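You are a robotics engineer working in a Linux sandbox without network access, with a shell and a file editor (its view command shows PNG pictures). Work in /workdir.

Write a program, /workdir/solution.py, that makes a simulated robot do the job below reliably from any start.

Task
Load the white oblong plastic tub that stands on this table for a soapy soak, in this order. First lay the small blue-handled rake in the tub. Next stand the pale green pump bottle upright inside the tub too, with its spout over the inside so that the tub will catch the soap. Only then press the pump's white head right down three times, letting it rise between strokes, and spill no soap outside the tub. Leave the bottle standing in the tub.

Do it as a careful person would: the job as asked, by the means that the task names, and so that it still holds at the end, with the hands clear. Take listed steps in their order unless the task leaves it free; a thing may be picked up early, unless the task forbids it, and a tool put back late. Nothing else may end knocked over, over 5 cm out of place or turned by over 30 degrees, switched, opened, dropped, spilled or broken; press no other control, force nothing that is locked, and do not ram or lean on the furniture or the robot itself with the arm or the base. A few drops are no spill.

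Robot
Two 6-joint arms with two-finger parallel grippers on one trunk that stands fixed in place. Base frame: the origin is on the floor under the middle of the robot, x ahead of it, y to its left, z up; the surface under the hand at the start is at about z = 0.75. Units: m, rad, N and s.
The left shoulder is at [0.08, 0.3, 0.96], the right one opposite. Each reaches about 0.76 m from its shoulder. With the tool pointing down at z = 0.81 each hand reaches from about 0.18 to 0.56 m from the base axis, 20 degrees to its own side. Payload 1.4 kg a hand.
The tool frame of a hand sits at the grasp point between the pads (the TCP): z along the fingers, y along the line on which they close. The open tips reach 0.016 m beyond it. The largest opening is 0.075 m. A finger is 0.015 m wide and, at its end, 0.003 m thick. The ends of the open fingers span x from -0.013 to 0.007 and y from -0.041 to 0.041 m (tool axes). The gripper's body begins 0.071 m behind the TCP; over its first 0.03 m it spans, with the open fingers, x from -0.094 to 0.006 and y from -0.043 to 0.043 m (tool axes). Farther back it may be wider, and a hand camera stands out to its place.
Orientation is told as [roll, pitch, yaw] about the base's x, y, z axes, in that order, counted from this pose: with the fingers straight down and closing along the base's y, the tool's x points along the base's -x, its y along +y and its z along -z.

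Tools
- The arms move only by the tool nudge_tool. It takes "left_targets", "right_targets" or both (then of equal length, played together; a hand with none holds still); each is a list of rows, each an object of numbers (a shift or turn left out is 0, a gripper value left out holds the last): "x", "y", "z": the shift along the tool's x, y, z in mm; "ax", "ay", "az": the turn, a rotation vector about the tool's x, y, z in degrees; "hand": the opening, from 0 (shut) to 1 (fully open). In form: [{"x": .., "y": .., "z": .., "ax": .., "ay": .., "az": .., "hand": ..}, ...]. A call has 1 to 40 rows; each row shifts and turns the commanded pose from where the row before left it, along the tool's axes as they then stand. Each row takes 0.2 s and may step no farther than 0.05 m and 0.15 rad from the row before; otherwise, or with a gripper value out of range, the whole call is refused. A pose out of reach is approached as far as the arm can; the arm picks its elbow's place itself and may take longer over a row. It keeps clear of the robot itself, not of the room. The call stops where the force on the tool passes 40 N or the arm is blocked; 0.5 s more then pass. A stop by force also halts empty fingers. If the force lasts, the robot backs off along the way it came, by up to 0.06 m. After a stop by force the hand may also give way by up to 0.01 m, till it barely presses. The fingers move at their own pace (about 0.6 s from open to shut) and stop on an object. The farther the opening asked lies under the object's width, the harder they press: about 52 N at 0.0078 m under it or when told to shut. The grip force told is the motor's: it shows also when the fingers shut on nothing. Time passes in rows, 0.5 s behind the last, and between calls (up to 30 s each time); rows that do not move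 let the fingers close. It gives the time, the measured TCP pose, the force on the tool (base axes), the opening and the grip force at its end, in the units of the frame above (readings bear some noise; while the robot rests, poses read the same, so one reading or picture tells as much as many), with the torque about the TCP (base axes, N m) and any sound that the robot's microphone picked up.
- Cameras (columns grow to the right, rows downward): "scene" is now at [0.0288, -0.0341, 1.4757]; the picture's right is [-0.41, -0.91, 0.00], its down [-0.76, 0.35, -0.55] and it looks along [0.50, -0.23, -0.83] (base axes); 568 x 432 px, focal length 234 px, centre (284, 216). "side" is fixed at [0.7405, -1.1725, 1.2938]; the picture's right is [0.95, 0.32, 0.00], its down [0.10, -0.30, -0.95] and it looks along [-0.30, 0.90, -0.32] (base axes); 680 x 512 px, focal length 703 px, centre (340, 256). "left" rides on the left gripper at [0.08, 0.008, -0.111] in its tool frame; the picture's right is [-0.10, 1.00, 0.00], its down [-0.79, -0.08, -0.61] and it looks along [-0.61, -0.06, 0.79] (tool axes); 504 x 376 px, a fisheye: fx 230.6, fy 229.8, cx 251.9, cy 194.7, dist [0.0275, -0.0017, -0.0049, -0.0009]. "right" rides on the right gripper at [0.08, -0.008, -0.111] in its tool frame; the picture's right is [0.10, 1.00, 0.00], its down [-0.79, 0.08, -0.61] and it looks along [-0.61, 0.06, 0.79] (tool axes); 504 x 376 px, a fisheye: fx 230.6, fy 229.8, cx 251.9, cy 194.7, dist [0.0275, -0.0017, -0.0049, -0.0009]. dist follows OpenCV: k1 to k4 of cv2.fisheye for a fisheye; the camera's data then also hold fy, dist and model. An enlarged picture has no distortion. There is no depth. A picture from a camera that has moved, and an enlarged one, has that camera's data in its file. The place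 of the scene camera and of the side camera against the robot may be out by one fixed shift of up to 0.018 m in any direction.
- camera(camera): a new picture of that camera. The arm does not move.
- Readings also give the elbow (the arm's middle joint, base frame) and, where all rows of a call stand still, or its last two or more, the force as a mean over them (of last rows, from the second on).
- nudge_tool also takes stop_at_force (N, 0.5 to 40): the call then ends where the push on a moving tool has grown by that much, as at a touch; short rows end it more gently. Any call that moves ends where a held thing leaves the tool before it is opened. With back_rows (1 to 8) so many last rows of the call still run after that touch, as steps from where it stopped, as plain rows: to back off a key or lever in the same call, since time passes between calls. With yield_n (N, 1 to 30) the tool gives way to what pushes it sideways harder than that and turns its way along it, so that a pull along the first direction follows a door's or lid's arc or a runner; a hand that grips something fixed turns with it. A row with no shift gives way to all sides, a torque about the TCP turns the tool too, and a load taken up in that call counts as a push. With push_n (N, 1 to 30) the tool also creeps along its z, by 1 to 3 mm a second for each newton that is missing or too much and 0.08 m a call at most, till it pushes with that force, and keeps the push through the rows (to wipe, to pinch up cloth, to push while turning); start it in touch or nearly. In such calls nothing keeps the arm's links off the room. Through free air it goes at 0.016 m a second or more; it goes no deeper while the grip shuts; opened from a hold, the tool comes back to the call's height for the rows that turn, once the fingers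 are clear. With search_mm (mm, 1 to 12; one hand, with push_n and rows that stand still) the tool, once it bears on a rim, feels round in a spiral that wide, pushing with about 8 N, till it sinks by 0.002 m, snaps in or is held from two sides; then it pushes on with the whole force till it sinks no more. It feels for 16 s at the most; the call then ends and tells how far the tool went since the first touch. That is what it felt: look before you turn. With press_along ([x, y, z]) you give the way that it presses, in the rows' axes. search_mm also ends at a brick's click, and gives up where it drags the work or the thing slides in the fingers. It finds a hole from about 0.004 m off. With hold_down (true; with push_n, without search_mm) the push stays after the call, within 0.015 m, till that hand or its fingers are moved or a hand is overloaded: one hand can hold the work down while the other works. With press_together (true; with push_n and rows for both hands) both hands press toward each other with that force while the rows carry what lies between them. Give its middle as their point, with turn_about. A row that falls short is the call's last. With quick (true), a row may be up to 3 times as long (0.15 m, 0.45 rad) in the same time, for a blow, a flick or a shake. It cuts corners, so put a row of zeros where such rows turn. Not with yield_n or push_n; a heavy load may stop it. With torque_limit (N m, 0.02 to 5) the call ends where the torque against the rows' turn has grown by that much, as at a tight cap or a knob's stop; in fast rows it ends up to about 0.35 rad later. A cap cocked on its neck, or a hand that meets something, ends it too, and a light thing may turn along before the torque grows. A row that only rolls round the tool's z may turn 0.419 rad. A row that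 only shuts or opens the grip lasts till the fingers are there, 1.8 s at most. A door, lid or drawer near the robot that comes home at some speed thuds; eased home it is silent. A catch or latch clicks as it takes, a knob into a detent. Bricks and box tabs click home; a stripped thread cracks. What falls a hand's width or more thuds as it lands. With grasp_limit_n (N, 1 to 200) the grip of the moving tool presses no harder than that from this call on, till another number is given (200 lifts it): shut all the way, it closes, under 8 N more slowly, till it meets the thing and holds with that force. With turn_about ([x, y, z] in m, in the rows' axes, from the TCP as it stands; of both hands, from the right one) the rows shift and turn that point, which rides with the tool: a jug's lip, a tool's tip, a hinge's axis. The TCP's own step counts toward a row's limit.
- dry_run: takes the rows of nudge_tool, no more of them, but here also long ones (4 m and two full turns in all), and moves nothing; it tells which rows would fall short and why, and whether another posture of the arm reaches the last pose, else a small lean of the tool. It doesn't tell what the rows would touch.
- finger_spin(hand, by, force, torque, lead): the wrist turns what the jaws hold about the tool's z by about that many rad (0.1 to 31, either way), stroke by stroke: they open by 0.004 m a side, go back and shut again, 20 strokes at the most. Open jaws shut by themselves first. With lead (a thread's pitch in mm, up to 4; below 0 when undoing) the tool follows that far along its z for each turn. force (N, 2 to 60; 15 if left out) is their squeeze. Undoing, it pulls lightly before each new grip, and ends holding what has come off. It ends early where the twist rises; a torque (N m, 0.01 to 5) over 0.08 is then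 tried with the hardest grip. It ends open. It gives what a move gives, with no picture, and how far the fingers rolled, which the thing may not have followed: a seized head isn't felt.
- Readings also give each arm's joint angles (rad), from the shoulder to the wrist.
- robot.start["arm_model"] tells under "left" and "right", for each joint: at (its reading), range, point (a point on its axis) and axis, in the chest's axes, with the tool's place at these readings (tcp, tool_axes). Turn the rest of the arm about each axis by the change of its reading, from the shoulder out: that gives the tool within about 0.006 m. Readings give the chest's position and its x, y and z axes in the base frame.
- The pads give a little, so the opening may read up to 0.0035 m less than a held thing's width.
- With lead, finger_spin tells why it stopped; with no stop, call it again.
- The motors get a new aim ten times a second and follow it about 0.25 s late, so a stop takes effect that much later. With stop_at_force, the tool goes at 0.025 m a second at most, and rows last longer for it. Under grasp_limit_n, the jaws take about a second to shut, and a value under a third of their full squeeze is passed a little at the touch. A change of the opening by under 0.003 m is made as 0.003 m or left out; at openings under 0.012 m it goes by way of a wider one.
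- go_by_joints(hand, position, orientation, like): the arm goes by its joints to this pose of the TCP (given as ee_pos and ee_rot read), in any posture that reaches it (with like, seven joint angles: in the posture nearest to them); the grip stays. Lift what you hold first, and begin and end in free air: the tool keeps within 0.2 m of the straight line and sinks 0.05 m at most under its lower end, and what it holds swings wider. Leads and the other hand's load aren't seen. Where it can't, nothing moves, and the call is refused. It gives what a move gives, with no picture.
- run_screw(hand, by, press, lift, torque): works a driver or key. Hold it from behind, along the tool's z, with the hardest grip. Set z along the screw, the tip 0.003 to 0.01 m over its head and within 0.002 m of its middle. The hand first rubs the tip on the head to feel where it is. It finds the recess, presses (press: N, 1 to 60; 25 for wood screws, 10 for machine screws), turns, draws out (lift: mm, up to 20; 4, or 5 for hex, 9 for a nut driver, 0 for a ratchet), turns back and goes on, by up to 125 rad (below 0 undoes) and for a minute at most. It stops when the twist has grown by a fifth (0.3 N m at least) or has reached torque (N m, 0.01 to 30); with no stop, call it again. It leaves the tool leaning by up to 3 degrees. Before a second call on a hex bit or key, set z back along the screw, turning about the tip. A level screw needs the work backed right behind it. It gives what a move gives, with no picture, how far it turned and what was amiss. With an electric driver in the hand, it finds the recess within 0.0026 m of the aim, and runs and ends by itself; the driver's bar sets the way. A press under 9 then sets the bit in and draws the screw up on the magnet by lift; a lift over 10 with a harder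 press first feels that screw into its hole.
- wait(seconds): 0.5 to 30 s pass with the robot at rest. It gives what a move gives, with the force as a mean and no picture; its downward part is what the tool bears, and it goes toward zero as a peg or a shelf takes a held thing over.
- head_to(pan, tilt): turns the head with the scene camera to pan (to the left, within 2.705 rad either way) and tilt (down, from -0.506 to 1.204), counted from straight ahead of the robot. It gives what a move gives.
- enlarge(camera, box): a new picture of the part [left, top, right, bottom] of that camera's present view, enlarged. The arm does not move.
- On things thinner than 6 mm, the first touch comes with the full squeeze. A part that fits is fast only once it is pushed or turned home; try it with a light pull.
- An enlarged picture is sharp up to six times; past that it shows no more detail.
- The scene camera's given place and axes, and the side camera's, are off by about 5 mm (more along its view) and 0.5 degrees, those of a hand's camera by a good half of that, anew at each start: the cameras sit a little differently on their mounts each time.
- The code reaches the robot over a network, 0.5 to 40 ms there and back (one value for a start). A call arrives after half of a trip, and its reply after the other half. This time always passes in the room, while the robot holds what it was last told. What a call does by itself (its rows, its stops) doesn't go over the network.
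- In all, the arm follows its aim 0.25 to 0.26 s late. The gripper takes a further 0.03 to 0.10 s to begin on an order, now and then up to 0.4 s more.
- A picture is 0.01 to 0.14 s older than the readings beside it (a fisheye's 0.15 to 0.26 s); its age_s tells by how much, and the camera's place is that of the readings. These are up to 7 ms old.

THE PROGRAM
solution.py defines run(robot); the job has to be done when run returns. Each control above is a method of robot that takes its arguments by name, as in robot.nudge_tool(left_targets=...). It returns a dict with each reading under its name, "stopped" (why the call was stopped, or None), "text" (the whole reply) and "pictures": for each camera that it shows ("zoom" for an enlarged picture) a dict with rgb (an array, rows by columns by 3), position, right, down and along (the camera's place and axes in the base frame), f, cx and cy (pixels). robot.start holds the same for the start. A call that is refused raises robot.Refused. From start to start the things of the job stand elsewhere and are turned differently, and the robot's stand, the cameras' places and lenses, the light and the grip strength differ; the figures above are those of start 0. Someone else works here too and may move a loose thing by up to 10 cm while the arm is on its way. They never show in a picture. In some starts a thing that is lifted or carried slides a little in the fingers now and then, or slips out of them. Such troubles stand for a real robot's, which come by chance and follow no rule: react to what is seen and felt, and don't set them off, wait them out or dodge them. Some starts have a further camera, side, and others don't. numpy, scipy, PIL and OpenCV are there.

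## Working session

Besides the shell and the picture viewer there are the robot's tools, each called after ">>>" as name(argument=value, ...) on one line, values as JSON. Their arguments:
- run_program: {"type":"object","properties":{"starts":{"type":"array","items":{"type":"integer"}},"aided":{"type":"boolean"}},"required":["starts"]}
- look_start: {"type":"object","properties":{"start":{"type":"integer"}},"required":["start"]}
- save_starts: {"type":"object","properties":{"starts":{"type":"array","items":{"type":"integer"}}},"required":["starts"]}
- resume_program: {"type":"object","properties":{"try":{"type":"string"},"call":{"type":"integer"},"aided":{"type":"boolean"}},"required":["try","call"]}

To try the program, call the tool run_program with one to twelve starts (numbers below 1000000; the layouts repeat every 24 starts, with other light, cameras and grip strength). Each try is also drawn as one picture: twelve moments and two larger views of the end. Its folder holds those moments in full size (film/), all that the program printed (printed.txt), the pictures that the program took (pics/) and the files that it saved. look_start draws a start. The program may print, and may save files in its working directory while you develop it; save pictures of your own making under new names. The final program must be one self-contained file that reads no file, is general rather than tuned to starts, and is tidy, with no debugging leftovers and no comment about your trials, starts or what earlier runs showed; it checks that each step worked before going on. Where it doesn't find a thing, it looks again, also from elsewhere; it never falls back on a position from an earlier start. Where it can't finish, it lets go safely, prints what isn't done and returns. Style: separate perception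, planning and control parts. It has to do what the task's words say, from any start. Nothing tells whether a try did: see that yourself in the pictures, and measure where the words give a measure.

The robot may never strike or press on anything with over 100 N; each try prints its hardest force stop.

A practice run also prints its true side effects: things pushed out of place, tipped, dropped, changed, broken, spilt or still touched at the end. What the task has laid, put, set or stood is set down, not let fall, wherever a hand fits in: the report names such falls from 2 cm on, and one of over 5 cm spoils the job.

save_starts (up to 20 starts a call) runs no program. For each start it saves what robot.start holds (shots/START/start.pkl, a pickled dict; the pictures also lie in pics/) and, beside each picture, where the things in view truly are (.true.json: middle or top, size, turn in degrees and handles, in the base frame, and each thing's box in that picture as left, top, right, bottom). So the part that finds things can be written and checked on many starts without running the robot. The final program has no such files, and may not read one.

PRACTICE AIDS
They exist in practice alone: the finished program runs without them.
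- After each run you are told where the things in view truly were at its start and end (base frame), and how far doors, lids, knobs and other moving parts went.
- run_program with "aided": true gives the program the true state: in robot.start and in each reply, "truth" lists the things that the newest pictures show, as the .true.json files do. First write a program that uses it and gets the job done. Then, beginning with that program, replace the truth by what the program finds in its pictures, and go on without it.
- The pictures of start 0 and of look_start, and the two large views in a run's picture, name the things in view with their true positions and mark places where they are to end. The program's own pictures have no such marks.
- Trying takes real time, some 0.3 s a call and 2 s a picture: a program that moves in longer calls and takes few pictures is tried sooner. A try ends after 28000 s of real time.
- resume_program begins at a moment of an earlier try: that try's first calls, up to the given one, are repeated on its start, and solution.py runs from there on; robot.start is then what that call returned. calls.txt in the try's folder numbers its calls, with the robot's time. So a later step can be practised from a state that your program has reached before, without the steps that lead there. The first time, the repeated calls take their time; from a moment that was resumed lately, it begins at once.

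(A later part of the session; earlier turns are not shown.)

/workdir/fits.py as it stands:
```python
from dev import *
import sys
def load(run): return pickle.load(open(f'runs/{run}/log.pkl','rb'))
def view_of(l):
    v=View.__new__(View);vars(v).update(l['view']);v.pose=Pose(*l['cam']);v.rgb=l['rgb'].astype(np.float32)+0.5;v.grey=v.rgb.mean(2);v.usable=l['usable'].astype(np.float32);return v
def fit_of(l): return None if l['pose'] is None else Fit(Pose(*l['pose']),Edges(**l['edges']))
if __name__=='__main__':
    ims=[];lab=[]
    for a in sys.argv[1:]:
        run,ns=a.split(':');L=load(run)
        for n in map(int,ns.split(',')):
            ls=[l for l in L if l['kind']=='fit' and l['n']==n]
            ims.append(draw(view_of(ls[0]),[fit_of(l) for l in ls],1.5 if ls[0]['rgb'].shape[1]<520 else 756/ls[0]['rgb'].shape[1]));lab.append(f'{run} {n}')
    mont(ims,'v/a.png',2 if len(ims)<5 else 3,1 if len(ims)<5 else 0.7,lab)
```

```bash
cd /workdir && sed -n 420,600p src/b_perception.py && cat src/c_planning.py
```

```text
def floor_under(point, tub):
    """The height of the table, or of the tub's floor."""
    return TABLE_Z + (Tub.FLOOR if lies_in(tub, point) else 0.0)


def blob_area(view, blob, z):
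    middle = view.on_level(blob.mean(0), z)
    return middle, len(blob) * view.pixel_size(middle) ** 2


def best_fit(fits, least):
    fits = [fit for fit in fits if fit is not None and fit.share >= least]
    return max(fits, key=lambda fit: fit.share, default=None)


def find_rake(view, tub=None):
    """The blue handle, wherever it lies flat. Which end has the tines is left open."""
    fits = []
    for blob in BLUE.blobs(view):
        middle, area = blob_area(view, blob, TABLE_Z + Rake.HALF[2])
        if on_table(middle) and 2e-4 < area < 5e-3:
            flat = view.on_level(blob, TABLE_Z + Rake.HALF[2])[:, :2]
            long_axis = np.linalg.eigh(np.cov(flat.T))[1][:, 1]
            guess = Pose.level(*flat.mean(0), floor_under(middle, tub),
                               np.arctan2(long_axis[1], long_axis[0]))
            fits.append(fit_outline(rake_edges, [view], guess, tub=tub))
    return best_fit(fits, 0.5)


def fit_bottle(view, guess, tub):
    """The bottle's sides fit at more turns than one, so other turns are tried against a poor fit."""
    first = fit_outline(bottle_edges, [view], guess, tub=tub)
    if first.share > 0.9:
        return first
    turned = [first.pose @ Pose(rot=yaw_turn(yaw)) for yaw in np.radians([-60, -30, 30, 60, 90])]
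    best = best_fit([fit_outline(bottle_edges, [view], guess, tub=tub) for guess in turned], 0.0)
    return best if best.share > first.share + 0.08 else first


def find_bottle(view, tub=None):
    """The bottle, wherever it stands. Which broad side has the spout is left open."""
    fits = []
    for blob in PALE_GREEN.blobs(view):
        middle, area = blob_area(view, blob, TABLE_Z + Bottle.HALF[2])
        if on_table(middle) and 1e-3 < area < 3e-2:
            for yaw in np.arange(4) * np.pi / 4:
                guess = Pose.level(*middle[:2], floor_under(middle, tub), yaw)
                fits.append(fit_outline(bottle_edges, [view], guess, tub=tub,
                                        reaches=(0.025, 0.015, 0.01, 0.006, 0.004, 0.003)))
    fit = best_fit(fits, 0.3)
    return fit and best_fit([fit_bottle(view, fit.pose, tub)], 0.5)


def fit_tub(views, guess, sigma):
    """Some of the tub's sides fit where it is not, so shifted guesses are tried against a poor fit."""
    first = fit_outline(tub_edges, views, guess, sigma)
    if first.share > 0.85:
        return first
    shifts = [(sign * x, 0, 0) for x in (0.02, 0.04, 0.06, 0.08, 0.1) for sign in (-1, 1)]
    shifts += [(0, sign * y, 0) for y in (0.02, 0.04, 0.06) for sign in (-1, 1)]
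    best = max((fit_outline(tub_edges, views, first.pose @ Pose(shift), sigma) for shift in shifts),
               key=lambda fit: fit.support)
    return best if best.support > first.support + 6 else first


def find_tub(views, sigma):
    """The tub: the place and turn at which a bright area has an edge along all four sides."""
    cell, size, middle = 0.003, 360, np.array([0.45, 0.0])
    half = np.round(Tub.HALF / cell).astype(int)
    along, aside = (np.indices((size, size)) - size // 2) * cell
    local = np.stack([along, aside, np.zeros_like(along)], -1)
    greys = [cv2.GaussianBlur(view.grey, (0, 0), 0.7) for view in views]
    places = []
    for yaw in np.radians(np.arange(0, 180, 3)):
        frame = Pose.level(*middle, TABLE_Z + Tub.HEIGHT, yaw)
        edge, bright = np.zeros((2, size, size), np.float32), np.zeros((size, size), np.float32)
        for view, grey in zip(views, greys):
            grey, seen = view.sample(frame.place(local), grey)
            seen = cv2.erode(seen.astype(np.uint8), np.ones((5, 5))) > 0
            slopes = np.abs(np.gradient(np.log(grey + 5)))
            edge = np.maximum(edge, seen * np.clip((slopes - slopes[::-1]) / 0.035, 0, 1))
            bright = np.maximum(bright, seen * np.clip(grey / white_level(view) * 4 - 1.6, 0, 1))
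        ends = cv2.blur(cv2.dilate(edge[0], np.ones((3, 1))), (2 * half[1] - 10, 1))
        flanks = cv2.blur(cv2.dilate(edge[1], np.ones((1, 3))), (1, 2 * half[0] - 10))
        sides = [np.roll(ends, k * half[0], 0) for k in (-1, 1)]
        sides += [np.roll(flanks, k * half[1], 1) for k in (-1, 1)]
        score = np.prod(np.add(sides, 0.15), 0) * cv2.blur(bright, tuple(2 * half[::-1])) ** 3
        at = np.unravel_index(score.argmax(), score.shape)
        places.append((score[at], Pose.level(*frame.place(local[at])[0, :2], TABLE_Z, yaw)))
    places.sort(key=lambda place: -place[0])
    fit = best_fit([fit_outline(tub_edges, views, guess, sigma)
                    for _, guess in places[:4] if on_table(guess.pos)], 0.3)
    return fit and best_fit([fit_tub(views, fit.pose, sigma)], 0.6)


def white_level(view):
    return np.percentile(view.grey, 95)


def half_turned(pose):
    return pose @ Pose(rot=yaw_turn(np.pi))


def tines_evidence(view, pose):
    """How clearly the picture shows thin wires where this pose of the rake has its tines."""
    x, share = np.meshgrid(np.linspace(Rake.HALF[0] + 0.006, Rake.TINES_END - 0.004, 24),
                           np.linspace(-1, 1, 40), indexing="ij")
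    fan = np.stack([x, share * Rake.half_width(x), np.full_like(x, 0.009)], -1)
    log = np.log(view.grey + 5)
    values, _ = view.sample(pose.place(fan), log - cv2.GaussianBlur(log, (0, 0), 1.6))
    return np.log(np.median(cv2.blur(values, (1, 5)).std(1)) + 1e-3)


def spout_evidence(view, pose):
    """How clearly the picture shows two edges where this pose of the bottle has its spout."""
    a, b = pose.place(Bottle.SPOUT)
    points = a + np.linspace(0.35, 0.95, 16)[:, None] * (b - a)
    normals = unit(np.cross(points - view.pose.pos, b - a))
    offsets, _, grey = cross_sections(view, points, normals, 0.008, np.log(view.grey + 5))
    slope = np.abs(np.median(np.subtract(*across(grey, 2)), 0))
    return sum(np.sqrt(slope[np.abs(offsets - k * Bottle.SPOUT_RADIUS) < 0.0025].max())
               for k in (-1, 1))


def label_evidence(view, pose, tub):
    """The side under the spout has a white label: 1 if it shows, -1 if not, 0 if the side is unseen."""
    y, z = np.meshgrid([-0.026, -0.024, -0.014, -0.007, 0.0, 0.007, 0.014, 0.024, 0.026],
                       np.linspace(0.046, 0.064, 7))
    points = pose.place(np.stack([np.full_like(y, Bottle.HALF[0]), y, z], -1))
    green, usable = view.sample(points, np.log(view.rgb[..., 1] / view.rgb[..., 0]))
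    seen = (usable & clear_of_tub(view, points.reshape(-1, 3), tub).reshape(y.shape)).all(1)
    if unit(view.pose.pos - points[3, 4]) @ pose.rot[:, 0] < 0.1 or seen.sum() < 3:
        return 0.0
    contrast = np.median(green[seen][:, [0, 1, -2, -1]]) - np.median(green[seen][:, 2:-2])
    return np.clip((contrast - 0.06) / 0.04, -1, 1)


def way_evidence(name, view, pose, tub):
    """How much the picture speaks for this pose of the rake or bottle, and against its half turn."""
    def evidence(pose):
        if name == "rake":
            return tines_evidence(view, pose)
        return spout_evidence(view, pose) + 3 * label_evidence(view, pose, tub)

    return evidence(pose) - evidence(half_turned(pose))


EDGES = {"tub": tub_edges, "rake": rake_edges, "bottle": bottle_edges}
FINDERS = {"tub": lambda view, tub: find_tub([view], NEARLY_RESTING), "rake": find_rake,
           "bottle": find_bottle}


def same_way_round(pose, known):
    """The pose or its half turn, whichever is nearer to the known one."""
    return min(pose, half_turned(pose), key=known.angle)


def fit_held_rake(view, gripped, tub):
    """The rake in the fingers. Its handle shows little of its pitch, so it keeps near the grasp."""
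    return best_fit([fit_outline(rake_edges, [view], gripped, FIRMLY_HELD, tub)], 0.5)


def fit_held_bottle(view, expected, tub):
    """The bottle in the fingers, where it is expected or slid down from there."""
    fits = []
    for slide in (0.0, 0.012, 0.024, 0.036, 0.048):
        fits.append(fit_outline(bottle_edges, [view], expected.shifted(-slide * UP), LOOSELY_HELD, tub))
        if fits[-1].share > 0.8:
            break
    return best_fit(fits, 0.5)


# ======================================================================================
# Planning
# ======================================================================================

SHAPES = {"tub": Tub, "rake": Rake, "bottle": Bottle}
HAND_OVER_COST = 2.0
LIFT = 0.04
OVER_RIM = Tub.HEIGHT + 0.025


def shortfall(value, least, enough):
    """A cost: 0 where the value is enough, 1 at the least that will do, and infinite below."""
    return np.where(value < least, np.inf, np.clip((enough - value) / (enough - least), 0, 1) ** 2)


def margins(arm, tool):
    """The spare reach, the room to the joints' limits, and the distance from the shoulder."""
    spare, angles, _, _ = arm.solve(tool)
    room = np.minimum(angles - Arm.LIMITS[:, 0], Arm.LIMITS[:, 1] - angles).min(-1)
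    return spare, room, np.linalg.norm((tool.pos - arm.base)[..., :2], axis=-1)


def strain(arm, tool):
    spare, room, radius = margins(arm, tool)
    return shortfall(spare, 0.008, 0.045) + shortfall(room, 0.06, 0.3) + shortfall(radius, 0.2, 0.25)


class Obstacles:
    """The things of a scene, but for those that are left out, and the robot's beam."""

    def __init__(self, scene, *left_out):
        self.bodies = [(SHAPES[name], pose) for name, pose in scene.items() if name not in left_out]
        self.bodies.append((Beam, Pose()))

    def clearance(self, poses, probes, arm=None):
        """For each pose, the least distance to an obstacle from the balls it carries, or the arm."""
        points, radii = poses.place(probes[:, :3]), probes[:, 3]
        if arm is not None:
            points = np.concatenate([points, arm.motors(poses)], -2)
            radii = np.append(radii, np.full(3, Arm.MOTOR_RADIUS))
        radii = np.broadcast_to(radii, points.shape[:-1])
        distance = np.full(radii.shape, 0.05)
        for shape, pose in self.bodies:
            low = points[..., 2] - radii < pose.pos[2] + shape.HEIGHT + 0.05
            if shape is Beam:
                low &= points[..., 0] < 0.25
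            distance[low] = np.minimum(distance[low],
                                       shape.distance(pose.local(points[low])) - radii[low])
        return distance.min(-1)


@dataclass
class Handling:
    """How a thing is gripped and let go."""
    name: str
    width: float
    opening: float  # The fingers' gap on the way to it.
    release: float  # Their gap on the way from it.
    weight: float
    slack: float  # It counts as set down if it comes to rest no higher than this over its place.
    grasps: Pose  # Tool poses in its frame.
    backs: np.ndarray  # For each grasp, the shift that leads away from it.
    costs: np.ndarray

    @property
    def shape(self):
        return SHAPES[self.name]


def rake_handling():
    """Across the middle of the handle, from straight above."""
    heading, lean = grid([0, np.pi], np.radians([-20, -10, 0, 10, 20, 30]))
    rot = tool_turn(heading, lean)
    tips = (rot @ np.insert(Hand.BLADE[:2], 1, 0, axis=1).T)[:, 2].min(1)
    grasps = Pose(np.multiply.outer(0.004 - tips, UP) - Hand.TIP * rot[:, :, 2] * [1, 1, 0], rot)
    return Handling("rake", width=2 * Rake.HALF[1], opening=0.05, release=0.036, weight=0.2,
                    slack=0.015, grasps=grasps, backs=np.tile(0.085 * UP, (len(lean), 1)),
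                    costs=np.square(lean / 0.42))


def bottle_handling():
    """By the collar, with the spout running out between the fingers."""
    heading, lean = grid(np.radians([-10, 0, 10, 150, 160, 170, 180, 190, 200, 210]),
                         np.radians([0, 10, 20, 28, 35]))
    grasps = Pose(0.129 * UP, tool_turn(heading, lean)) @ Pose([0.005, 0.0, 0.0])

    def clearance(gap, distance):
        probes = Hand.probes(gap)
        return (distance(grasps.place(probes[:, :3])) - probes[:, 3]).min(-1)

    costs = (shortfall(clearance(Hand.OPENING, Bottle.distance), 0.001, 0.005) / 2
             + shortfall(clearance(2 * Bottle.NECK, Bottle.spout_distance), -0.001, 0.006)
             + np.square(lean / 0.7) + 2 * np.square(np.sin(heading)))
    keep = np.isfinite(costs)
    return Handling("bottle", width=2 * Bottle.NECK, opening=Hand.OPENING, release=0.065, weight=3.0,
                    slack=0.007, grasps=grasps[keep], backs=-0.08 * grasps.rot[keep, :, 2],
                    costs=costs[keep])


def grasp_cost(arm, handling, grasp, back, places, lifts, gap, obstacles):
    """What it costs to take the thing from each place, or to leave it there, in this grasp."""
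    tool, standoff = places @ grasp, places @ grasp.shifted(back)
    cost = np.maximum.reduce([strain(arm, pose) for pose in
                              (tool, standoff, tool.shifted(np.multiply.outer(lifts, UP)))])
    within = np.isfinite(cost)
    probes = Hand.probes(gap)
    tallest = max(shape.HEIGHT for shape, _ in obstacles.bodies[:-1])
    probes = probes[(grasp.place(probes[:, :3])[:, 2] < tallest + 0.02) | (probes[:, 3] > 0)]
    clearance = np.minimum(obstacles.clearance(tool[within], probes, arm),
                           obstacles.clearance(standoff[within], probes, arm))
    cost[within] += 2 * shortfall(clearance, 0.004, 0.02)
    return cost


def press_poses(arm, bottles):
    """For each bottle, tool poses that put the lowest corner of the fingertips on the pump."""
    tops = (bottles @ Pose(Bottle.TOP * UP)).pos
    bearing = np.arctan2(*(tops - arm.base)[:, 1::-1].T)
    leans = np.radians([11, 16, 22, 30, 38])
    rot = tool_turn(bearing[:, None], leans)
    tools = Pose(tops[:, None], rot) @ Pose([-Hand.BLADE[0, 0], 0.0, -Hand.TIP])
    cost = np.maximum(strain(arm, tools), strain(arm, tools.shifted(0.03 * UP)))
    return tools, cost + np.square((leans - leans[0]) / 0.3)


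def room_in_tub(shape, local):
    return -box_distance(local.place(shape.FOOTPRINT)[..., :2], Tub.FLOOR_HALF, 0.012).max(-1)


def nozzle_inside(local):
    return Tub.inside(local.place(Bottle.NOZZLE[None]))[..., 0]


def tub_places(shape, tub):
    """Places on the tub's floor, with their costs."""
    x, y, yaw = grid(np.linspace(-0.096, 0.096, 17), np.linspace(-0.04, 0.04, 7),
                     np.radians(np.arange(0, 360, 12)))
    local = Pose.level(x, y, Tub.FLOOR, yaw)
    cost = shortfall(room_in_tub(shape, local), 0.008, 0.02)
    if shape is Bottle:
        cost += 2 * shortfall(nozzle_inside(local), 0.032, 0.06)
    keep = np.isfinite(cost)
    return tub @ local[keep], cost[keep]


def table_places(handling, scene, table):
    """Bare places on the table, at which a thing may change hands or grasps, with their costs."""
    x, y, yaw = grid(np.arange(0.27, 0.5, 0.025), np.arange(-0.3, 0.31, 0.03),
                     np.radians(np.arange(0, 360, 20)))
    places = Pose.level(x, y, TABLE_Z, yaw)
    cost = shortfall(table.room_at(places.place(handling.shape.FOOTPRINT)).min(-1), 0.008, 0.05)
    clearance = Obstacles(scene, handling.name).clearance(places, at_height(handling.shape.PROBES, 0))
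    cost += shortfall(clearance, 0.015, 0.05)
    keep = np.isfinite(cost) & (Tub.inside(scene["tub"].local(places.pos)) < 0)
    return places[keep], cost[keep]


def apart_cost(rakes, bottles):
    """For each pair of places (rake, bottle), the cost of their nearness."""
    points = rakes.place(Rake.FOOTPRINT)
    gaps = [box_distance(bottles[k].local(points)[..., :2], Bottle.HALF[:2], Bottle.CORNER).min(-1)
            for k in range(len(bottles))]
    return shortfall(np.reshape(gaps, (len(bottles), len(rakes))).T, 0.008, 0.025)


def bottle_goals(scene, arms):
    places, cost = tub_places(Bottle, scene["tub"])
    return places, cost + 2 * np.min([press_poses(arm, places)[1].min(-1) for arm in arms], 0)


def goals_for(name, scene, arms):
    """Where in the tub the thing may go. The rake leaves the bottle a good place."""
    bottles, bottle_cost = bottle_goals(scene, arms)
    if name == "bottle":
        return bottles, bottle_cost + apart_cost(scene["rake"][None], bottles)[0]
    rakes, rake_cost = tub_places(Rake, scene["tub"])
    if lies_in(scene["tub"], scene["bottle"].pos):
        return rakes, rake_cost + apart_cost(rakes, scene["bottle"][None])[:, 0]
    handling, obstacles = bottle_handling(), Obstacles(scene, "rake", "bottle")
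    bottle_cost += np.min([
        cost + grasp_cost(arm, handling, handling.grasps[k], handling.backs[k], bottles, OVER_RIM,
                          handling.release, obstacles)
        for arm in arms for k, cost in enumerate(handling.costs)], 0)
    good = np.argsort(bottle_cost)[:240:3]
    return rakes, rake_cost + (apart_cost(rakes, bottles[good]) + bottle_cost[good]).min(1)


class Transfer:
    """The cheapest way of a thing into the tub, if need be by way of places on the table."""

    def __init__(self, handling, scene, table, arms):
        self.handling, self.arms = handling, arms
        self.obstacles = Obstacles(scene, handling.name)
        goals, goal_cost = goals_for(handling.name, scene, arms)
        keep = np.isfinite(goal_cost)
        stops, stop_cost = table_places(handling, scene, table)
        self.places = Pose.joined(goals[keep], stops)
        on_table = np.arange(len(self.places)) >= keep.sum()
        self.lifts = np.where(on_table, LIFT, OVER_RIM)
        costs = self._grasp_costs(self.places, self.lifts, handling.release)
        self.remaining = np.concatenate([goal_cost[keep], np.full(len(stops), np.inf)])
        for _ in range(2):
            onward = (costs + self.remaining).min(-1, keepdims=True, initial=np.inf)
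            self.remaining[on_table] = (HAND_OVER_COST + stop_cost
                                        + (costs[..., on_table] + onward).min((0, 1)))
        self.onward = (costs + self.remaining).min(-1, initial=np.inf)

    def _grasp_costs(self, places, lifts, gap):
        handling = self.handling
        return np.array([[cost / 2 + grasp_cost(arm, handling, handling.grasps[k], handling.backs[k],
                                                places, lifts, gap, self.obstacles)
                          for k, cost in enumerate(handling.costs)] for arm in self.arms])

    def best_grasp(self, thing, gap):
        """The cost, the arm's number and the grasp's number."""
        cost = self._grasp_costs(thing[None], LIFT, gap)[..., 0] + self.onward
        arm, grasp = np.unravel_index(cost.argmin(), cost.shape)
        return cost[arm, grasp], arm, grasp

    def best_places(self, arm, grasp, back):
        """For a thing that is held, the places and the lifts over them, from the best one on."""
        cost = self.remaining + grasp_cost(arm, self.handling, grasp, back, self.places, self.lifts,
                                           self.handling.release, self.obstacles)
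        order = np.argsort(cost)[:np.isfinite(cost).sum()]
        return self.places[order], self.lifts[order]


def route(arm, start, end, probes, obstacles):
    """Tool poses from start to end: up, round the shoulder, and down. None if there is no way."""
    first, last = arm.polar(start), arm.polar(end)
    rise, pull_first, pull_last = grid([0.0, 0.03, 0.06, 0.1, 0.15], *[[0.0, 0.04, 0.09, 0.16]] * 2)
    corners = np.tile([first, first, last, last], (len(rise), 1, 1))
    corners[:, 1:3, 2] = max(first[2], last[2]) + rise[:, None]
    corners[:, 1:3, 1] -= np.stack([pull_first, pull_last], -1)
    ways = arm.from_polar(np.concatenate([np.linspace(corners[:, k], corners[:, k + 1], count, axis=1)
                                          for k, count in enumerate((9, 26, 9))], 1))
    length = ways[:, 1:].distance(ways[:, :-1]).sum(1)
    cost = 3 * length
    for value, least, enough in zip(margins(arm, ways), (0.004, 0.03, 0.19), (0.02, 0.15, 0.24)):
        at_ends = np.minimum(value[:, 0], value[:, -1])
        cost += shortfall(value.min(1), np.minimum(least, at_ends - least / 2), enough) / 2
    within = np.isfinite(cost)
    if not within.any():
        return None
    ways, cost = ways[within], cost[within]
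    clearance = obstacles.clearance(ways, probes, arm)
    wanted = np.minimum.reduce([np.full(clearance.shape, 0.04),
                                clearance[:, :1] + 0.15 * ways.distance(start),
                                clearance[:, -1:] + 0.15 * ways.distance(end)])
    cost += 60 * (wanted - clearance).max(1)
    cost[(clearance < np.minimum(wanted / 2, wanted - 0.003)).any(1)] = np.inf
    return ways[cost.argmin()] if np.isfinite(cost.min()) else None


def first_leg(way, longest):
    """The part of a way up to the next look, which comes at the latest shortly before its end."""
    gone = np.concatenate([[0], np.cumsum(way[1:].distance(way[:-1]))])
    if gone[-1] < 0.18:
        return way
    return way[:np.searchsorted(gone, min(longest, gone[-1] - 0.11)) + 1]


def aside(arm, thing, grasp):
    """Tool poses that hold a thing over the arm's own end of the table."""
    tool = Pose([*thing.pos[:2], TABLE_Z + OVER_RIM], thing.rot) @ grasp
    values = np.tile(arm.polar(tool), (4, 1))
    values[:, 0], values[:, 1] = 0.5 * arm.sign, [0.40, 0.37, 0.43, 0.34]
    return arm.from_polar(values)


def lookouts(arm):
    """Tool poses from which the hand's camera sees the table from above."""
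    return arm.from_polar(np.array([[bearing * arm.sign, 0.37, 0.97, 0.0, 0.0, -0.15, 0.0]
                                    for bearing in (0.1, -0.35, -0.75)]))
```

```bash
cd /workdir && cat src/d_control.py src/z_debug.py
```

```text
# ======================================================================================
# Control
# ======================================================================================

class Upset(Exception):
    """Things are not as planned. The job goes on from a new survey."""


class Stuck(Exception):
    """The job cannot be finished."""


class Rig:
    """The robot and its newest readings."""

    def __init__(self, robot):
        self.robot, self.readings = robot, dict(robot.start)

    def call(self, control, **arguments):
        try:
            reply = getattr(self.robot, control)(**arguments)
        except self.robot.Refused as refusal:
            raise Upset(f"{control} was refused: {refusal}") from None
        self.readings.update(reply)
        trace("call", control, arguments, reply)  #DBG
        return reply

    def wait(self, seconds):
        self.call("wait", seconds=seconds)

    def picture(self, camera):
        return View(self.call("camera", camera=camera)["pictures"][camera])


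class Head:
    """The head camera, whose frame is that of the map."""

    def __init__(self, rig):
        self.rig, self.pan, self.whole, self.raised = rig, None, None, 0.0

    def _corrected(self, view):
        return view.seen_from(view.pose.shifted(self.raised * UP))

    def face(self, pan):
        if pan != self.pan:
            self.rig.call("head_to", pan=pan, tilt=1.05)
            self.rig.wait(0.5)
            self.pan = pan

    def look(self):
        self.whole = self._corrected(self.rig.picture("scene"))
        return self.whole

    def zoom(self, point, radius):
        """An enlarged view of what lies within this distance of a point."""
        size = np.array(self.whole.grey.shape[::-1])
        half = np.minimum(radius / self.whole.pixel_size(point) * np.array([4 / 3, 1]), size / 2 - 2)
        centre = np.clip(self.whole.project(point), half + 1, size - half - 1)
        box = [int(v) for v in (*(centre - half), *(centre + half))]
        reply = self.rig.call("enlarge", camera="scene", box=box)
        return self._corrected(View(reply["pictures"]["zoom"]))


class Limb:
    """One arm with its gripper and camera. Poses are in the frame of the map."""
    BRISK, GENTLE, CREEP = 0.03, 0.015, 0.005

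    def __init__(self, rig, side):
        self.rig, self.side, self.arm = rig, side, Arm(side)
        self.aim, self.weight, self.doubt = self.read, 0.0, 0.03
        self.rest = Pose([0.28, 0.52 * self.arm.sign, 0.98], tool_turn(0.8 * self.arm.sign, 0.2))

    def _reading(self, name):
        return self.rig.readings[f"{self.side}_{name}"]

    @property
    def read(self):
        rot = Rotation.from_euler("xyz", self._reading("ee_rot")).as_matrix() @ FINGERS_DOWN
        return Pose(self._reading("ee_pos"), rot)

    @property
    def tool(self):
        return self.arm.as_true(self.read)

    @property
    def gap(self):
        return self._reading("finger_gap")

    @property
    def force(self):
        return np.array(self._reading("wrist_force"))

    def _send(self, rows, **options):
        for first in range(0, len(rows), 40):
            reply = self.rig.call("nudge_tool", **{f"{self.side}_targets": rows[first:first + 40]},
                                  **options)
            if reply["stopped"]:
                self.aim = self.read
                raise Upset(f"the {self.side} arm was stopped: {reply['stopped']}")

    def _command(self, aims, step, **options):
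        """Leads the commanded pose through the aims in even steps."""
        aims = Pose.joined(self.aim[None], aims)
        progress = np.concatenate([[0], np.cumsum(np.maximum.reduce([
            aims[1:].distance(aims[:-1]) / step, aims[1:].angle(aims[:-1]) / min(0.13, 6 * step),
            np.full(len(aims) - 1, 1e-6)]))])
        at = np.interp(np.linspace(0, progress[-1], int(np.ceil(progress[-1])) + 1), progress,
                       np.arange(len(aims)))
        index = np.minimum(at.astype(int), len(aims) - 2)
        poses = [aims[k].towards(aims[k + 1], share) for k, share in zip(index, at - index)]
        twists = [twist_between(a, b) * np.repeat([1000, 180 / np.pi], 3)
                  for a, b in zip(poses, poses[1:])]
        self.aim = aims[-1]
        self._send([dict(zip(("x", "y", "z", "ax", "ay", "az"), map(float, twist)))
                    for twist in (*twists, np.zeros(6))], **options)

    def straight(self, target, step=GENTLE, push=0.0, **options):
        """Goes to the target, and pushes down there with that force."""
        self._command(self.arm.braced(target, push - self.weight)[None], step, **options)

    def settle(self, target, tolerance=0.0025, **options):
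        """Goes to the target. The joints' friction stops them short, so the rest is added."""
        self.straight(target, **options)
        for _ in range(3):
            tool = self.tool
            if self.force[2] > 4.0:  # Something bears the tips, which are to stay just clear of it.
                target = Pose([*target.pos[:2], tool.pos[2] + 0.003], target.rot)
            if tool.distance(target) < tolerance and tool.angle(target) < 8 * tolerance:
                break
            self._command((self.aim @ tool.inverse() @ target)[None], self.GENTLE)

    def _check_aim(self):
        """In free air the tool rests near its aim. Where it doesn't, the robot has changed the aim."""
        resting = self.arm.braced(self.tool, -self.weight)
        if self.aim.distance(resting) > 0.014 or self.aim.angle(resting) > 0.055:
            note("  resync", (1000 * (self.aim.pos - resting.pos)).round(1), np.degrees(self.aim.angle(resting)).round(1))  #DBG
            self.aim = resting

    def follow(self, way, step=BRISK):
        self._check_aim()
        self._command(self.arm.braced(way[1:], -self.weight), step)

    def feel_down(self, target):
        """Sinks along the upright through the target till something bears the tool, and eases off."""
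        height, aside, least_lag = self.tool.pos[2], np.zeros(3), np.inf
        while height > target.pos[2] - 0.035:
            height -= np.clip((height - target.pos[2]) / 2, 0.005, 0.02)
            self.straight(Pose([*target.pos[:2], height], target.rot).shifted(aside), self.CREEP)
            miss, lag = target.pos - self.tool.pos, self.tool.pos[2] - height
            least_lag = min(least_lag, lag)
            note("    sink", (1000 * miss).round(1), round(1000 * lag, 1), self.force)  #DBG
            if lag - least_lag > (0.007 if miss[2] > -0.008 else 0.016):
                self._command(self.aim.shifted((lag - least_lag) * UP)[None], self.CREEP)
                break
            if lag - least_lag < 0.004:
                aside += 0.6 * miss * [1, 1, 0]

    def press(self, top, stroke):
        """Touches a button's top and pushes harder till it goes no deeper. Returns its travel."""
        self.straight(top, self.CREEP, 2.0)
        touch, travel = self.tool.pos[2], 0.0
        note("touch", (1000 * (self.tool.pos - top.pos)).round(1), self.force)  #DBG
        with contextlib.suppress(Upset):  # The robot itself may end a push that goes no deeper.
            for push in (15.0, 20.0, 23.0):
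                self.straight(top.shifted(-stroke * UP), self.CREEP, push)
                note("press", push, (1000 * (self.tool.pos - top.pos)).round(1), self.force)  #DBG
                if self.tool.distance(top) > stroke + 0.022:
                    return 0.0
                before, travel = travel, touch - self.tool.pos[2]
                if travel - before < 0.003:
                    break
        return travel

    def set_gap(self, gap):
        self._send([{"hand": float(gap / Hand.OPENING)}, {"x": 0.0}])

    def look(self, table, *hidden):
        """A view of the hand's camera, and whether it has found itself and calibrated the arm."""
        self._check_aim()
        view = self.rig.picture(self.side)
        view.hide_hand(self.read, self.gap)
        mount = self.read.inverse() @ view.pose
        camera = table.locate(view.seen_from(self.tool @ mount).without(*hidden), self.doubt)
        if camera is not None:
            self.arm.calibrate(self.read, camera @ mount.inverse())
            self.doubt = 0.02
        note("look", self.side, camera is not None, getattr(table, "debug", None), "tool", show(self.tool))  #DBG
        note("  error", (1000 * self.arm.error.pos).round(1), np.degrees(turn_vector(self.arm.error.rot)).round(1))  #DBG
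        return view.seen_from(self.tool @ mount), camera is not None
import pickle, time
_LOG = []; _TXT = open("notes.txt", "w"); _NOW = [0.0, 0]
def show(p):
    return f"({p.pos[0]:.4f},{p.pos[1]:.4f},{p.pos[2]:.4f} y{np.degrees(p.yaw):.1f} t{np.degrees(p.tilt):.1f})"
def note(*a):
    print(f"[{_NOW[1]} {_NOW[0]:.1f}]", *a, file=_TXT, flush=True)
def trace(_, control, arguments, reply):
    _NOW[0] = reply.get("time_s", _NOW[0]); _NOW[1] += 1
    _LOG.append(dict(kind="call", n=_NOW[1], control=control, arguments=arguments, reply={k: v for k, v in reply.items() if k != "pictures"}))
    if reply.get("stopped"): note("STOPPED", reply["stopped"], reply["text"][:400])
    if "sound" in reply.get("text", "").lower() or "heard" in reply.get("text", "").lower(): note("SOUND", [l for l in reply["text"].split("\n") if "sound" in l.lower() or "heard" in l.lower()])
    for t in reply.get("truth") or []:
        if t["name"] in ("brush-cleaning rake", "refill pump bottle", "soaking tub") and "centre" in t and control == "camera":
            note("      truth", t["name"][-6:], t["centre"], t.get("yaw"), t.get("tilt"), t.get("foot_top_z"))
        if t["name"] == "refill bottle's pump" and control == "camera" and abs(t.get("now", 0)) > 0.0005:
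            note("      truth pump", t.get("now"))
def keep(tag, view, fit):
    v = {k: x for k, x in vars(view).items() if k not in ("rgb", "grey", "usable", "pose")}
    _LOG.append(dict(kind="fit", n=_NOW[1], tag=tag, view=v, cam=(np.array(view.pose.pos), np.array(view.pose.rot)), rgb=np.clip(view.rgb, 0, 255).astype(np.uint8), usable=view.usable > 0,
                     pose=None if fit is None else (np.array(fit.pose.pos), np.array(fit.pose.rot)), edges=None if fit is None else vars(fit.edges)))
def dump():
    pickle.dump(_LOG, open("log.pkl", "wb"))
```

```bash
cd /workdir && cat src/e_job.py; cat t20.py; cat an.py; cat nt.sh
```

```text
# ======================================================================================
# Keeping track of the things
# ======================================================================================

class World:
    """The map of the table, and the poses of the things that rest on it."""

    def __init__(self, head):
        self.head, self.table, self.scene, self.certainty = head, None, {}, {}

    def in_tub(self, name):
        return name in self.scene and lies_in(self.scene.get("tub"), self.scene[name].pos)

    def _put_tub(self, pose):
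        """Notes the tub's pose. What lies in it goes with it."""
        pose = Pose.level(*pose.pos[:2], TABLE_Z, pose.yaw)
        if "tub" in self.scene:
            pose = same_way_round(pose, self.scene["tub"])
            for name in [name for name in ("rake", "bottle") if self.in_tub(name)]:
                self.scene[name] = pose @ self.scene["tub"].inverse() @ self.scene[name]
        self.scene["tub"] = pose

    def sighted(self, name, pose, view):
        """Notes a thing's pose. The way it points is weighed over the views since it last moved."""
        if name == "tub":
            return self._put_tub(pose)
        known, certainty = self.scene.get(name), 0.0
        if known is not None:
            pose = same_way_round(pose, known)
            if known.distance(pose) < 0.02 and known.angle(pose) < 0.3:
                certainty = self.certainty[name]
        note("    way", name, show(pose), round(certainty, 2), round(way_evidence(name, view, pose, self.scene["tub"]), 2))  #DBG
        certainty += way_evidence(name, view, pose, self.scene["tub"])
        self.scene[name] = pose if certainty >= 0 else half_turned(pose)
        self.certainty[name] = min(abs(certainty), 4.0)

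    def _clear(self, view, name):
        """The view without the bottle, which may hide a part of the named thing."""
        if name == "bottle" or "bottle" not in self.scene:
            return view
        return view.without(self.scene["bottle"].place(Bottle.HULL))

    def _find_tub(self):
        """Views of the table and the tub in them, from the first way of facing that shows it."""
        for pan in (0.0, 0.3, -0.3):
            self.head.face(pan)
            whole = self.head.look()
            halves = [self.head.zoom(np.array([0.42, y, TABLE_Z]), 0.26) for y in (0.2, -0.17)]
            tub = find_tub(halves, LEVEL)
            if tub is not None:
                return [whole, *halves], tub.pose
        raise Upset("the tub is not in sight")

    def survey(self, names, remap):
        """Finds the tub and the named things with the head. Returns the names of those missing."""
        views, tub = self._find_tub()
        close = self.head.zoom(tub.pos + 0.04 * UP, 0.18)
        tub = fit_outline(tub_edges, [close], tub, LEVEL).pose
        if self.table is None:
            self.head.raised = TABLE_Z - tub.pos[2]
            close, *views = [view.seen_from(view.pose.shifted(self.head.raised * UP))
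                             for view in (close, *views)]
        tub = fit_outline(tub_edges, [close], Pose.level(*tub.pos[:2], TABLE_Z, tub.yaw)).pose
        self._put_tub(tub)
        if remap:
            self.table = TableMap(views)
        missing = []
        for name in names:
            fit = best_fit([FINDERS[name](self._clear(half, name), tub) for half in views[1:]], 0.5)
            if fit is None:
                missing.append(name)
                keep("missing " + name, views[1], None); keep("missing " + name, views[2], None)  #DBG
                continue
            close = self._clear(self.head.zoom(fit.pose.pos + SHAPES[name].HEIGHT / 2 * UP, 0.13), name)
            keep("survey " + name, close, fit_outline(EDGES[name], [close], fit.pose, tub=tub))  #DBG
            self.sighted(name, fit_outline(EDGES[name], [close], fit.pose, tub=tub).pose, close)
        note("survey", {k: show(v) for k, v in self.scene.items()}, "missing", missing)  #DBG
        return missing

    def compare(self, view, located, needed):
        """Refits the needed thing in a hand's view, and makes sure that no other one has moved."""
        for name in sorted(self.scene, key=lambda name: name != "tub"):
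            known, tub = self.scene[name], self.scene["tub"]
            clear = self._clear(view, name)
            if name == needed == "tub":
                fit = fit_tub([clear], known, NEARLY_RESTING)
            else:
                fit = fit_outline(EDGES[name], [clear], known, tub=tub)
            note("  refit" if name == needed else "    other", name, show(fit.pose), round(fit.share, 2), len(fit.edges.points), (1000 * (fit.pose.pos - known.pos)).round(1))  #DBG
            if name == needed or fit.share < 0.5: keep("refit " + name, clear, fit)  #DBG
            if fit.share >= 0.5:
                if name == needed:
                    self.sighted(name, fit.pose, clear)
                    if located and fit.pose.distance(known) > 0.025:
                        raise Upset(f"the {name} has moved")
                    if self.scene[name].angle(known) > np.pi / 2:
                        raise Upset(f"the {name} points the other way")
                continue
            if name == needed or located and len(fit.edges.points) > 30:
                found = FINDERS[name](clear, tub)
                note("    sought", name, found and (show(found.pose), round(found.share, 2)))  #DBG
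                if found and found.share > 0.6 and found.pose.distance(known) > 0.025:
                    self.sighted(name, found.pose, clear)
                    raise Upset(f"the {name} has moved")
            if name == needed:
                raise Upset(f"the {name} is not where it was")


class Load:
    """A thing in a hand."""

    def __init__(self, limb, handling, thing, back):
        self.limb, self.handling, self.back = limb, handling, back
        self.name, self.shape = handling.name, handling.shape
        self.grasp = self.first_grasp = thing.inverse() @ limb.tool
        self.seen, self.balks = True, 0

    @property
    def pose(self):
        return self.limb.tool @ self.grasp.inverse()

    @property
    def gone(self):
        return self.limb.gap < 0.004

    @property
    def loose(self):
        return not self.seen or self.grasp.distance(self.first_grasp) > 0.012

    def hangs_over(self, place):
        return self.seen and self.pose.pos[2] - place.pos[2] > self.handling.slack

    def refit(self, view, tub):
        if self.name == "rake":
            fit = fit_held_rake(view, self.limb.tool @ self.first_grasp.inverse(), tub)
        else:
            fit = fit_held_bottle(view, self.pose, tub)
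        self.seen = fit is not None
        note("  held", fit and (show(fit.pose), round(fit.share, 2), len(fit.edges.points), (twist_between(self.pose, fit.pose) * [1000, 1000, 1000, 57, 57, 57]).round(1)), "gap", self.limb.gap)  #DBG
        keep("held", view, fit)  #DBG
        if self.seen:
            self.grasp = fit.pose.inverse() @ self.limb.tool


# ======================================================================================
# The job
# ======================================================================================

class Job:
    ROUNDS = 24
    STROKES = 3

    def __init__(self, robot):
        self.rig = Rig(robot)
        self.limbs = [Limb(self.rig, side) for side in SIDES]
        self.arms = [limb.arm for limb in self.limbs]
        self.world = World(Head(self.rig))
        self.scene = self.world.scene
        self.handlings = {"rake": rake_handling(), "bottle": bottle_handling()}
        self.load = None
        self.set_down = set()
        self.strokes = 0

    # ---- What is done

    def rake_laid(self):
        return "rake" in self.set_down and self.world.in_tub("rake")

    def bottle_stood(self):
        return ("bottle" in self.set_down and self.world.in_tub("bottle")
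                and nozzle_inside(self.scene["tub"].inverse() @ self.scene["bottle"]) > 0.018)

    def steps_left(self):
        done = {"lay the rake in the tub": self.rake_laid(),
                "stand the bottle in the tub": self.bottle_stood(),
                f"press the pump ({self.strokes} of 3 strokes made)": self.strokes == self.STROKES}
        return [step for step in done if not done[step]]

    # ---- Moving and looking

    def loaded(self, limb):
        return self.load is not None and self.load.limb is limb

    def way_to(self, limb, target):
        probes = Hand.probes(limb.gap)
        if self.loaded(limb):
            probes = np.concatenate([probes, at_height(self.load.grasp.local(self.load.shape.PROBES), 0)])
        return route(limb.arm, limb.tool, target, probes, Obstacles(self.scene))

    def follow(self, limb, way):
        limb.follow(way, 0.02 if self.loaded(limb) else limb.BRISK)

    def check_grip(self):
        if self.load is not None and self.load.gone:
            name, self.load.limb.weight, self.load = self.load.name, 0.0, None
            raise Upset(f"the {name} has slipped out of the fingers")

    def watch(self, limb, needed=None):
        """Looks with the hand's camera at what it carries and at the things that rest."""
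        self.check_grip()
        if self.loaded(limb):
            view, located = limb.look(self.world.table, self.load.pose.place(self.load.shape.HULL))
            self.load.refit(view, self.scene["tub"])
            view = view.without(self.load.pose.place(self.load.shape.HULL))
        else:
            view, located = limb.look(self.world.table)
        self.world.compare(view, located, needed)

    def go(self, limb, goal, needed):
        """Leads the hand round the things to goal(), and looks about after each leg of the way."""
        for _ in range(8):
            way = self.way_to(limb, goal())
            if way is None:
                raise Upset(f"the {limb.side} hand finds no way")
            leg = first_leg(way, 0.2 if self.loaded(limb) else np.inf)
            self.follow(limb, leg)
            if len(leg) == len(way):
                return self.watch(limb, needed)
            self.watch(limb)
        raise Upset(f"the {limb.side} hand does not arrive")

    def park(self, limb):
        """Takes the hand out of the head's view. What it holds stays upright and over the table."""
        for _ in range(3):
            targets = aside(limb.arm, self.load.pose, self.load.grasp) if self.loaded(limb) else [limb.rest]
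            for target in targets:
                if limb.tool.distance(target) < 0.04:
                    return
                way = self.way_to(limb, target)
                if way is not None:
                    return self.follow(limb, way)
            limb.straight(limb.tool.shifted(0.04 * UP))
        raise Stuck(f"the {limb.side} hand finds no way back")

    def search(self, name):
        """Looks for a thing from above with the free hands. Tells whether one has found it."""
        for limb in [limb for limb in self.limbs if not self.loaded(limb)]:
            for target in lookouts(limb.arm):
                way = self.way_to(limb, target)
                if way is None:
                    continue
                self.follow(limb, way)
                view, _ = limb.look(self.world.table)
                fit = FINDERS[name](view, self.scene["tub"])
                keep("search " + name, view, fit)  #DBG
                if fit is not None:
                    self.world.sighted(name, fit.pose, view)
                    return True
            self.park(limb)
        return False

    def survey(self):
        """Clears the view and finds all the things that rest."""
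        self.rig.wait(0.5)
        self.check_grip()
        for limb in self.limbs:
            self.park(limb)
        names = [name for name in ("bottle", "rake") if self.load is None or name != self.load.name]
        for name in self.world.survey(names, remap=self.load is None):
            if name == "rake" and self.rake_laid():
                continue  # The tub's wall or the bottle hides it from the head.
            self.scene.pop(name, None)
            if not self.search(name):
                raise Stuck(f"the {name} is nowhere to be seen")
            for limb in self.limbs:
                self.park(limb)

    # ---- Moving things

    def pick(self, limb, handling, grasp, back):
        name = handling.name

        def short_of_grasp(share):
            return self.scene[name] @ grasp.shifted(share * back)

        limb.set_gap(handling.opening)
        self.go(limb, lambda: short_of_grasp(1.0), name)
        limb.straight(short_of_grasp(1.0))
        limb.straight(short_of_grasp(0.4))
        self.watch(limb, name)
        limb.settle(short_of_grasp(0.0), stop_at_force=20)
        note("at grasp", show(short_of_grasp(0.0).inverse() @ limb.tool))  #DBG
        limb.set_gap(0.0)
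        if abs(limb.gap - handling.width) > 0.005:
            limb.set_gap(handling.opening)
            limb.straight(short_of_grasp(1.0))
            raise Upset(f"the fingers have missed the {name}")
        origin = self.scene.pop(name)
        self.set_down.discard(name)
        self.load, limb.weight = Load(limb, handling, origin, back), handling.weight
        limb.straight(limb.tool.shifted((LIFT + 0.005) * UP))
        self.watch(limb)
        if self.load.loose:
            self.lower(origin)
            raise Upset(f"the {name} has slid in the fingers")

    def lower(self, place):
        """Sets the load down on a place that is right under it, lets go and backs off."""
        load, limb = self.load, self.load.limb
        if load.pose.pos[2] - place.pos[2] > 0.06:
            limb.straight(place.shifted(0.045 * UP) @ load.grasp)
            self.watch(limb)
        limb.feel_down(place @ load.grasp)
        note("down", show(load.pose), "for", show(place), limb.force)  #DBG
        if load.hangs_over(place):
            self.watch(limb)
            if load.hangs_over(place):
                load.balks += 1
                limb.straight(limb.tool.shifted(0.03 * UP))
                raise Upset(f"something is under the {load.name}")
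        self.check_grip()
        self.scene[load.name] = Pose.level(*load.pose.pos[:2], place.pos[2], load.pose.yaw)
        limb.weight, self.load = 0.0, None
        limb.set_gap(load.handling.release)
        limb.straight(self.scene[load.name] @ load.grasp.shifted(load.back))
        if self.world.in_tub(load.name):
            self.set_down.add(load.name)
        self.watch(limb, load.name)

    def deliver(self, transfer):
        """Carries the load to the best place that it can reach, and sets it down."""
        load, limb = self.load, self.load.limb
        if load.balks >= 2:
            return self.put_aside()
        places, lifts = transfer.best_places(limb.arm, load.grasp, load.back)
        for place, lift in zip(places[:20], lifts):
            if self.way_to(limb, place.shifted(lift * UP) @ load.grasp) is not None:
                break
        else:
            return self.put_aside()
        note("place", show(place), lift)  #DBG
        into_tub = lies_in(self.scene["tub"], place.pos)
        local = self.scene["tub"].inverse() @ place

        def over_place(height):
            return (self.scene["tub"] @ local if into_tub else place).shifted(height * UP)

        self.go(limb, lambda: over_place(lift) @ load.grasp, "tub" if into_tub else None)
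        limb.settle(over_place(lift) @ load.grasp, 0.005)
        self.lower(over_place(0.0))

    def put_aside(self):
        """Sets the load down on the table, out of the way."""
        self.park(self.load.limb)
        pose = self.load.pose
        self.lower(Pose([*pose.pos[:2], TABLE_Z], pose.rot))

    def move(self, name):
        """Takes the thing into the tub, or to a place from where that is within reach."""
        handling = self.handlings[name]
        transfer = Transfer(handling, self.scene, self.world.table, self.arms)
        if self.load is None:
            cost, arm, k = transfer.best_grasp(self.scene[name], handling.opening)
            note("plan", name, cost, arm, k, show(handling.grasps[k]))  #DBG
            if not np.isfinite(cost):
                if name in self.set_down or not self.world.in_tub(name):
                    raise Stuck(f"no hand can bring the {name} to its place")
                print(f"The {name} is left where it has come to rest in the tub.")
                return self.set_down.add(name)
            self.pick(self.limbs[arm], handling, handling.grasps[k], handling.backs[k])
        self.deliver(transfer)

    # ---- Pumping

    def pump(self):
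        costs = np.array([press_poses(arm, self.scene["bottle"][None])[1][0] for arm in self.arms])
        arm, k = np.unravel_index(costs.argmin(), costs.shape)
        if not np.isfinite(costs.min()):
            self.set_down.discard("bottle")
            raise Upset("the pump is out of reach")
        limb = self.limbs[arm]

        def over_pump(height):
            return press_poses(limb.arm, self.scene["bottle"][None])[0][0, k].shifted(height * UP)

        limb.set_gap(0.0)
        self.go(limb, lambda: over_pump(0.03), "bottle")
        while self.strokes < self.STROKES:
            for _ in range(3):
                limb.settle(over_pump(0.012), 0.003)
                self.watch(limb, "bottle")
                if limb.tool.distance(over_pump(0.012)) < 0.005:
                    break
            if not self.bottle_stood():
                raise Upset("the spout is not over the tub")
            pressed = limb.press(over_pump(0.0), Bottle.STROKE) > Bottle.STROKE / 3
            self.strokes += int(pressed)
            self.rig.picture(limb.side)  #DBG
            limb.straight(over_pump(0.015))
            if not pressed:
                raise Upset("the pump has not made a stroke")
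            self.rig.wait(1.0)
        limb.straight(over_pump(0.035))

    # ---- The whole job

    def work(self):
        for limb in self.limbs:
            limb.straight(limb.tool.shifted(0.09 * UP), limb.BRISK)
        for _ in range(self.ROUNDS):
            try:
                self.survey()
                if self.load is not None:
                    self.move(self.load.name)
                elif not self.rake_laid():
                    self.move("rake")
                elif not self.bottle_stood():
                    self.move("bottle")
                elif self.strokes < self.STROKES:
                    self.pump()
                else:
                    return
            except Upset as upset:
                note("UPSET", upset)  #DBG
                print(f"Looking again: {upset}.")
        raise Stuck("too much has gone amiss")

    def let_go(self):
        """Sets down what a hand still holds, and takes the hands away."""
        with contextlib.suppress(Upset, Stuck):
            if self.load is not None:
                self.put_aside()
        for limb in self.limbs:
            with contextlib.suppress(Upset, Stuck):
                self.park(limb)


def run(robot):
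    job = Job(robot)
    try:
        job.work()
        print("Done: rake and bottle are in the tub, and the pump was pressed three times.")
    except (Upset, Stuck) as reason:
        job.let_go()
        print(f"Stopped: {reason}. Not done: {'; '.join(job.steps_left()) or 'the last check'}.")
    finally:  #DBG
        dump()  #DBG
from dev import *
from fits import *
import re,glob,time
from multiprocessing import Pool
def P(s):
    m=re.search(r'\(([-\d.]+),([-\d.]+),([-\d.]+) y([-\d.]+)',s); return Pose.level(*map(float,m.groups()[:3]),np.radians(float(m[4])))
def one(d):
    L=load(d[5:]); N=open(d+'/notes.txt').read().split('\n'); out=[]; st=[]
    tubs=[(int(l[1:].split()[0]),P(l.split("'tub'")[1])) for l in N if '] survey {' in l]
    for l in L:
        if l['kind']=='fit' and l['tag'] in('survey bottle','refit bottle') and l['pose'] is not None:
            tub=min(tubs,key=lambda t:abs(t[0]-l['n']))[1]; v=view_of(l); f=fit_of(l)
            g=fit_bottle(v,f.pose,tub)
            dy=abs(np.degrees(same_way_round(g.pose,f.pose).angle(f.pose)))
            # how well do wrong turns do?
            alts=[fit_outline(bottle_edges,[v],g.pose@Pose(rot=yaw_turn(y)),tub=tub) for y in np.radians([-60,-30,30,60,90])]
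            alt=max([a.share for a in alts if same_way_round(a.pose,g.pose).angle(g.pose)>0.3],default=0)
            st.append((l['tag'][0]=='s',bool(lies_in(tub,g.pose.pos)),g.share,alt))
            if dy>8 or alt>g.share-0.1: out.append(f"{d[5:]} {l['n']} {l['tag']} old {f.share:.2f} new {g.share:.2f} dyaw {dy:.0f} alt {alt:.2f}")
    return out,st
if __name__=='__main__':
    ds=sorted(sum([glob.glob(f'runs/{a}*') for a in sys.argv[1:]],[]))
    with Pool(os.cpu_count()) as p: R=p.map(one,ds)
    for o,_ in R:
        for x in o: print(x)
    S=np.array(sum([s for _,s in R],[]),float)
    for a in(0,1):
        for b in(0,1):
            s=S[(S[:,0]==a)&(S[:,1]==b)]; print('survey' if a else 'hand','intub' if b else 'table',len(s),'right',np.percentile(s[:,2],[0,5,50]).round(2),'wrong',np.percentile(s[:,3],[50,95,100]).round(2))
import sys,glob,re,pickle,os,numpy as np
for d in sorted(sum([glob.glob(f'runs/{a}*') for a in sys.argv[1:]],[]),key=lambda d:(d[:8],int(d.split('start')[1]))):
    N=open(d+'/notes.txt').read().replace('np.float64','').replace('np.int64','').split('\n')
    t=lambda l:l[:l.index(']')+1]
    plans=[l.split()[3][0]+'LR'[int(l.split()[5])]+str(round(180-float(l.split(' t')[-1][:-1]))) for l in N if '] plan' in l]
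    loc=[l for l in N if '] look' in l]; bad=[t(l) for l in loc if 'False' in l]
    ref={}
    for l in N:
        m=re.search(r'refit (\w+) \(.*?\) ([\d.]+) (\d+)',l)
        if m: ref[m[1][0]]=min(ref.get(m[1][0],9),float(m[2]))
    held=[(float(m[1]),[float(x) for x in m[2].split(',')]) for l in N for m in [re.search(r"held \('.*?', \(([\d.]+)\), \d+, array\(\[(.*?)\]",l)] if m]
    pr=[[float(x) for x in re.search(r'press \S+ \[(.*?)\]',l)[1].split()] for l in N if '] press' in l]
    print(d[5:],' '.join(plans),'| unloc',len(bad),'/',len(loc),'| minshare',ref,'held',min([h[0] for h in held],default=None),'maxshift',max([round(np.linalg.norm(h[1][:3])) for h in held],default=None),
      '| press',len(pr),(np.round(np.mean(pr,0)).tolist() if pr else ''),'pump',[l.split()[-1] for l in N if 'truth pump' in l],'| sought',sum('sought' in l for l in N),'resync',sum('resync' in l for l in N),'t',t(N[-2]))
    for l in N:
        if any(k in l for k in('HOOK','UPSET','STOPPED','SOUND','held None','search')) or ('missing' in l and 'missing []' not in l and 'bottle' in l.split('missing')[-1]): print('     ',re.sub(r'survey \{.*\}','',l)[:150].replace('\n',' '))
#!/bin/bash
# compact notes: truth lines only when changed; $3 = extra regex to drop
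awk -v drop="${3:-    other}" '/truth/{k=$4 $5; v=$0; sub(/^[^]]*\] +/,"",v); if(last[k]==v) next; last[k]=v} /  error/{next} $0~drop{next} {gsub(/np.int64|np.float64|array/,""); gsub(/  +/," "); print}' "$1/notes.txt" | cut -c1-${2:-190}
```

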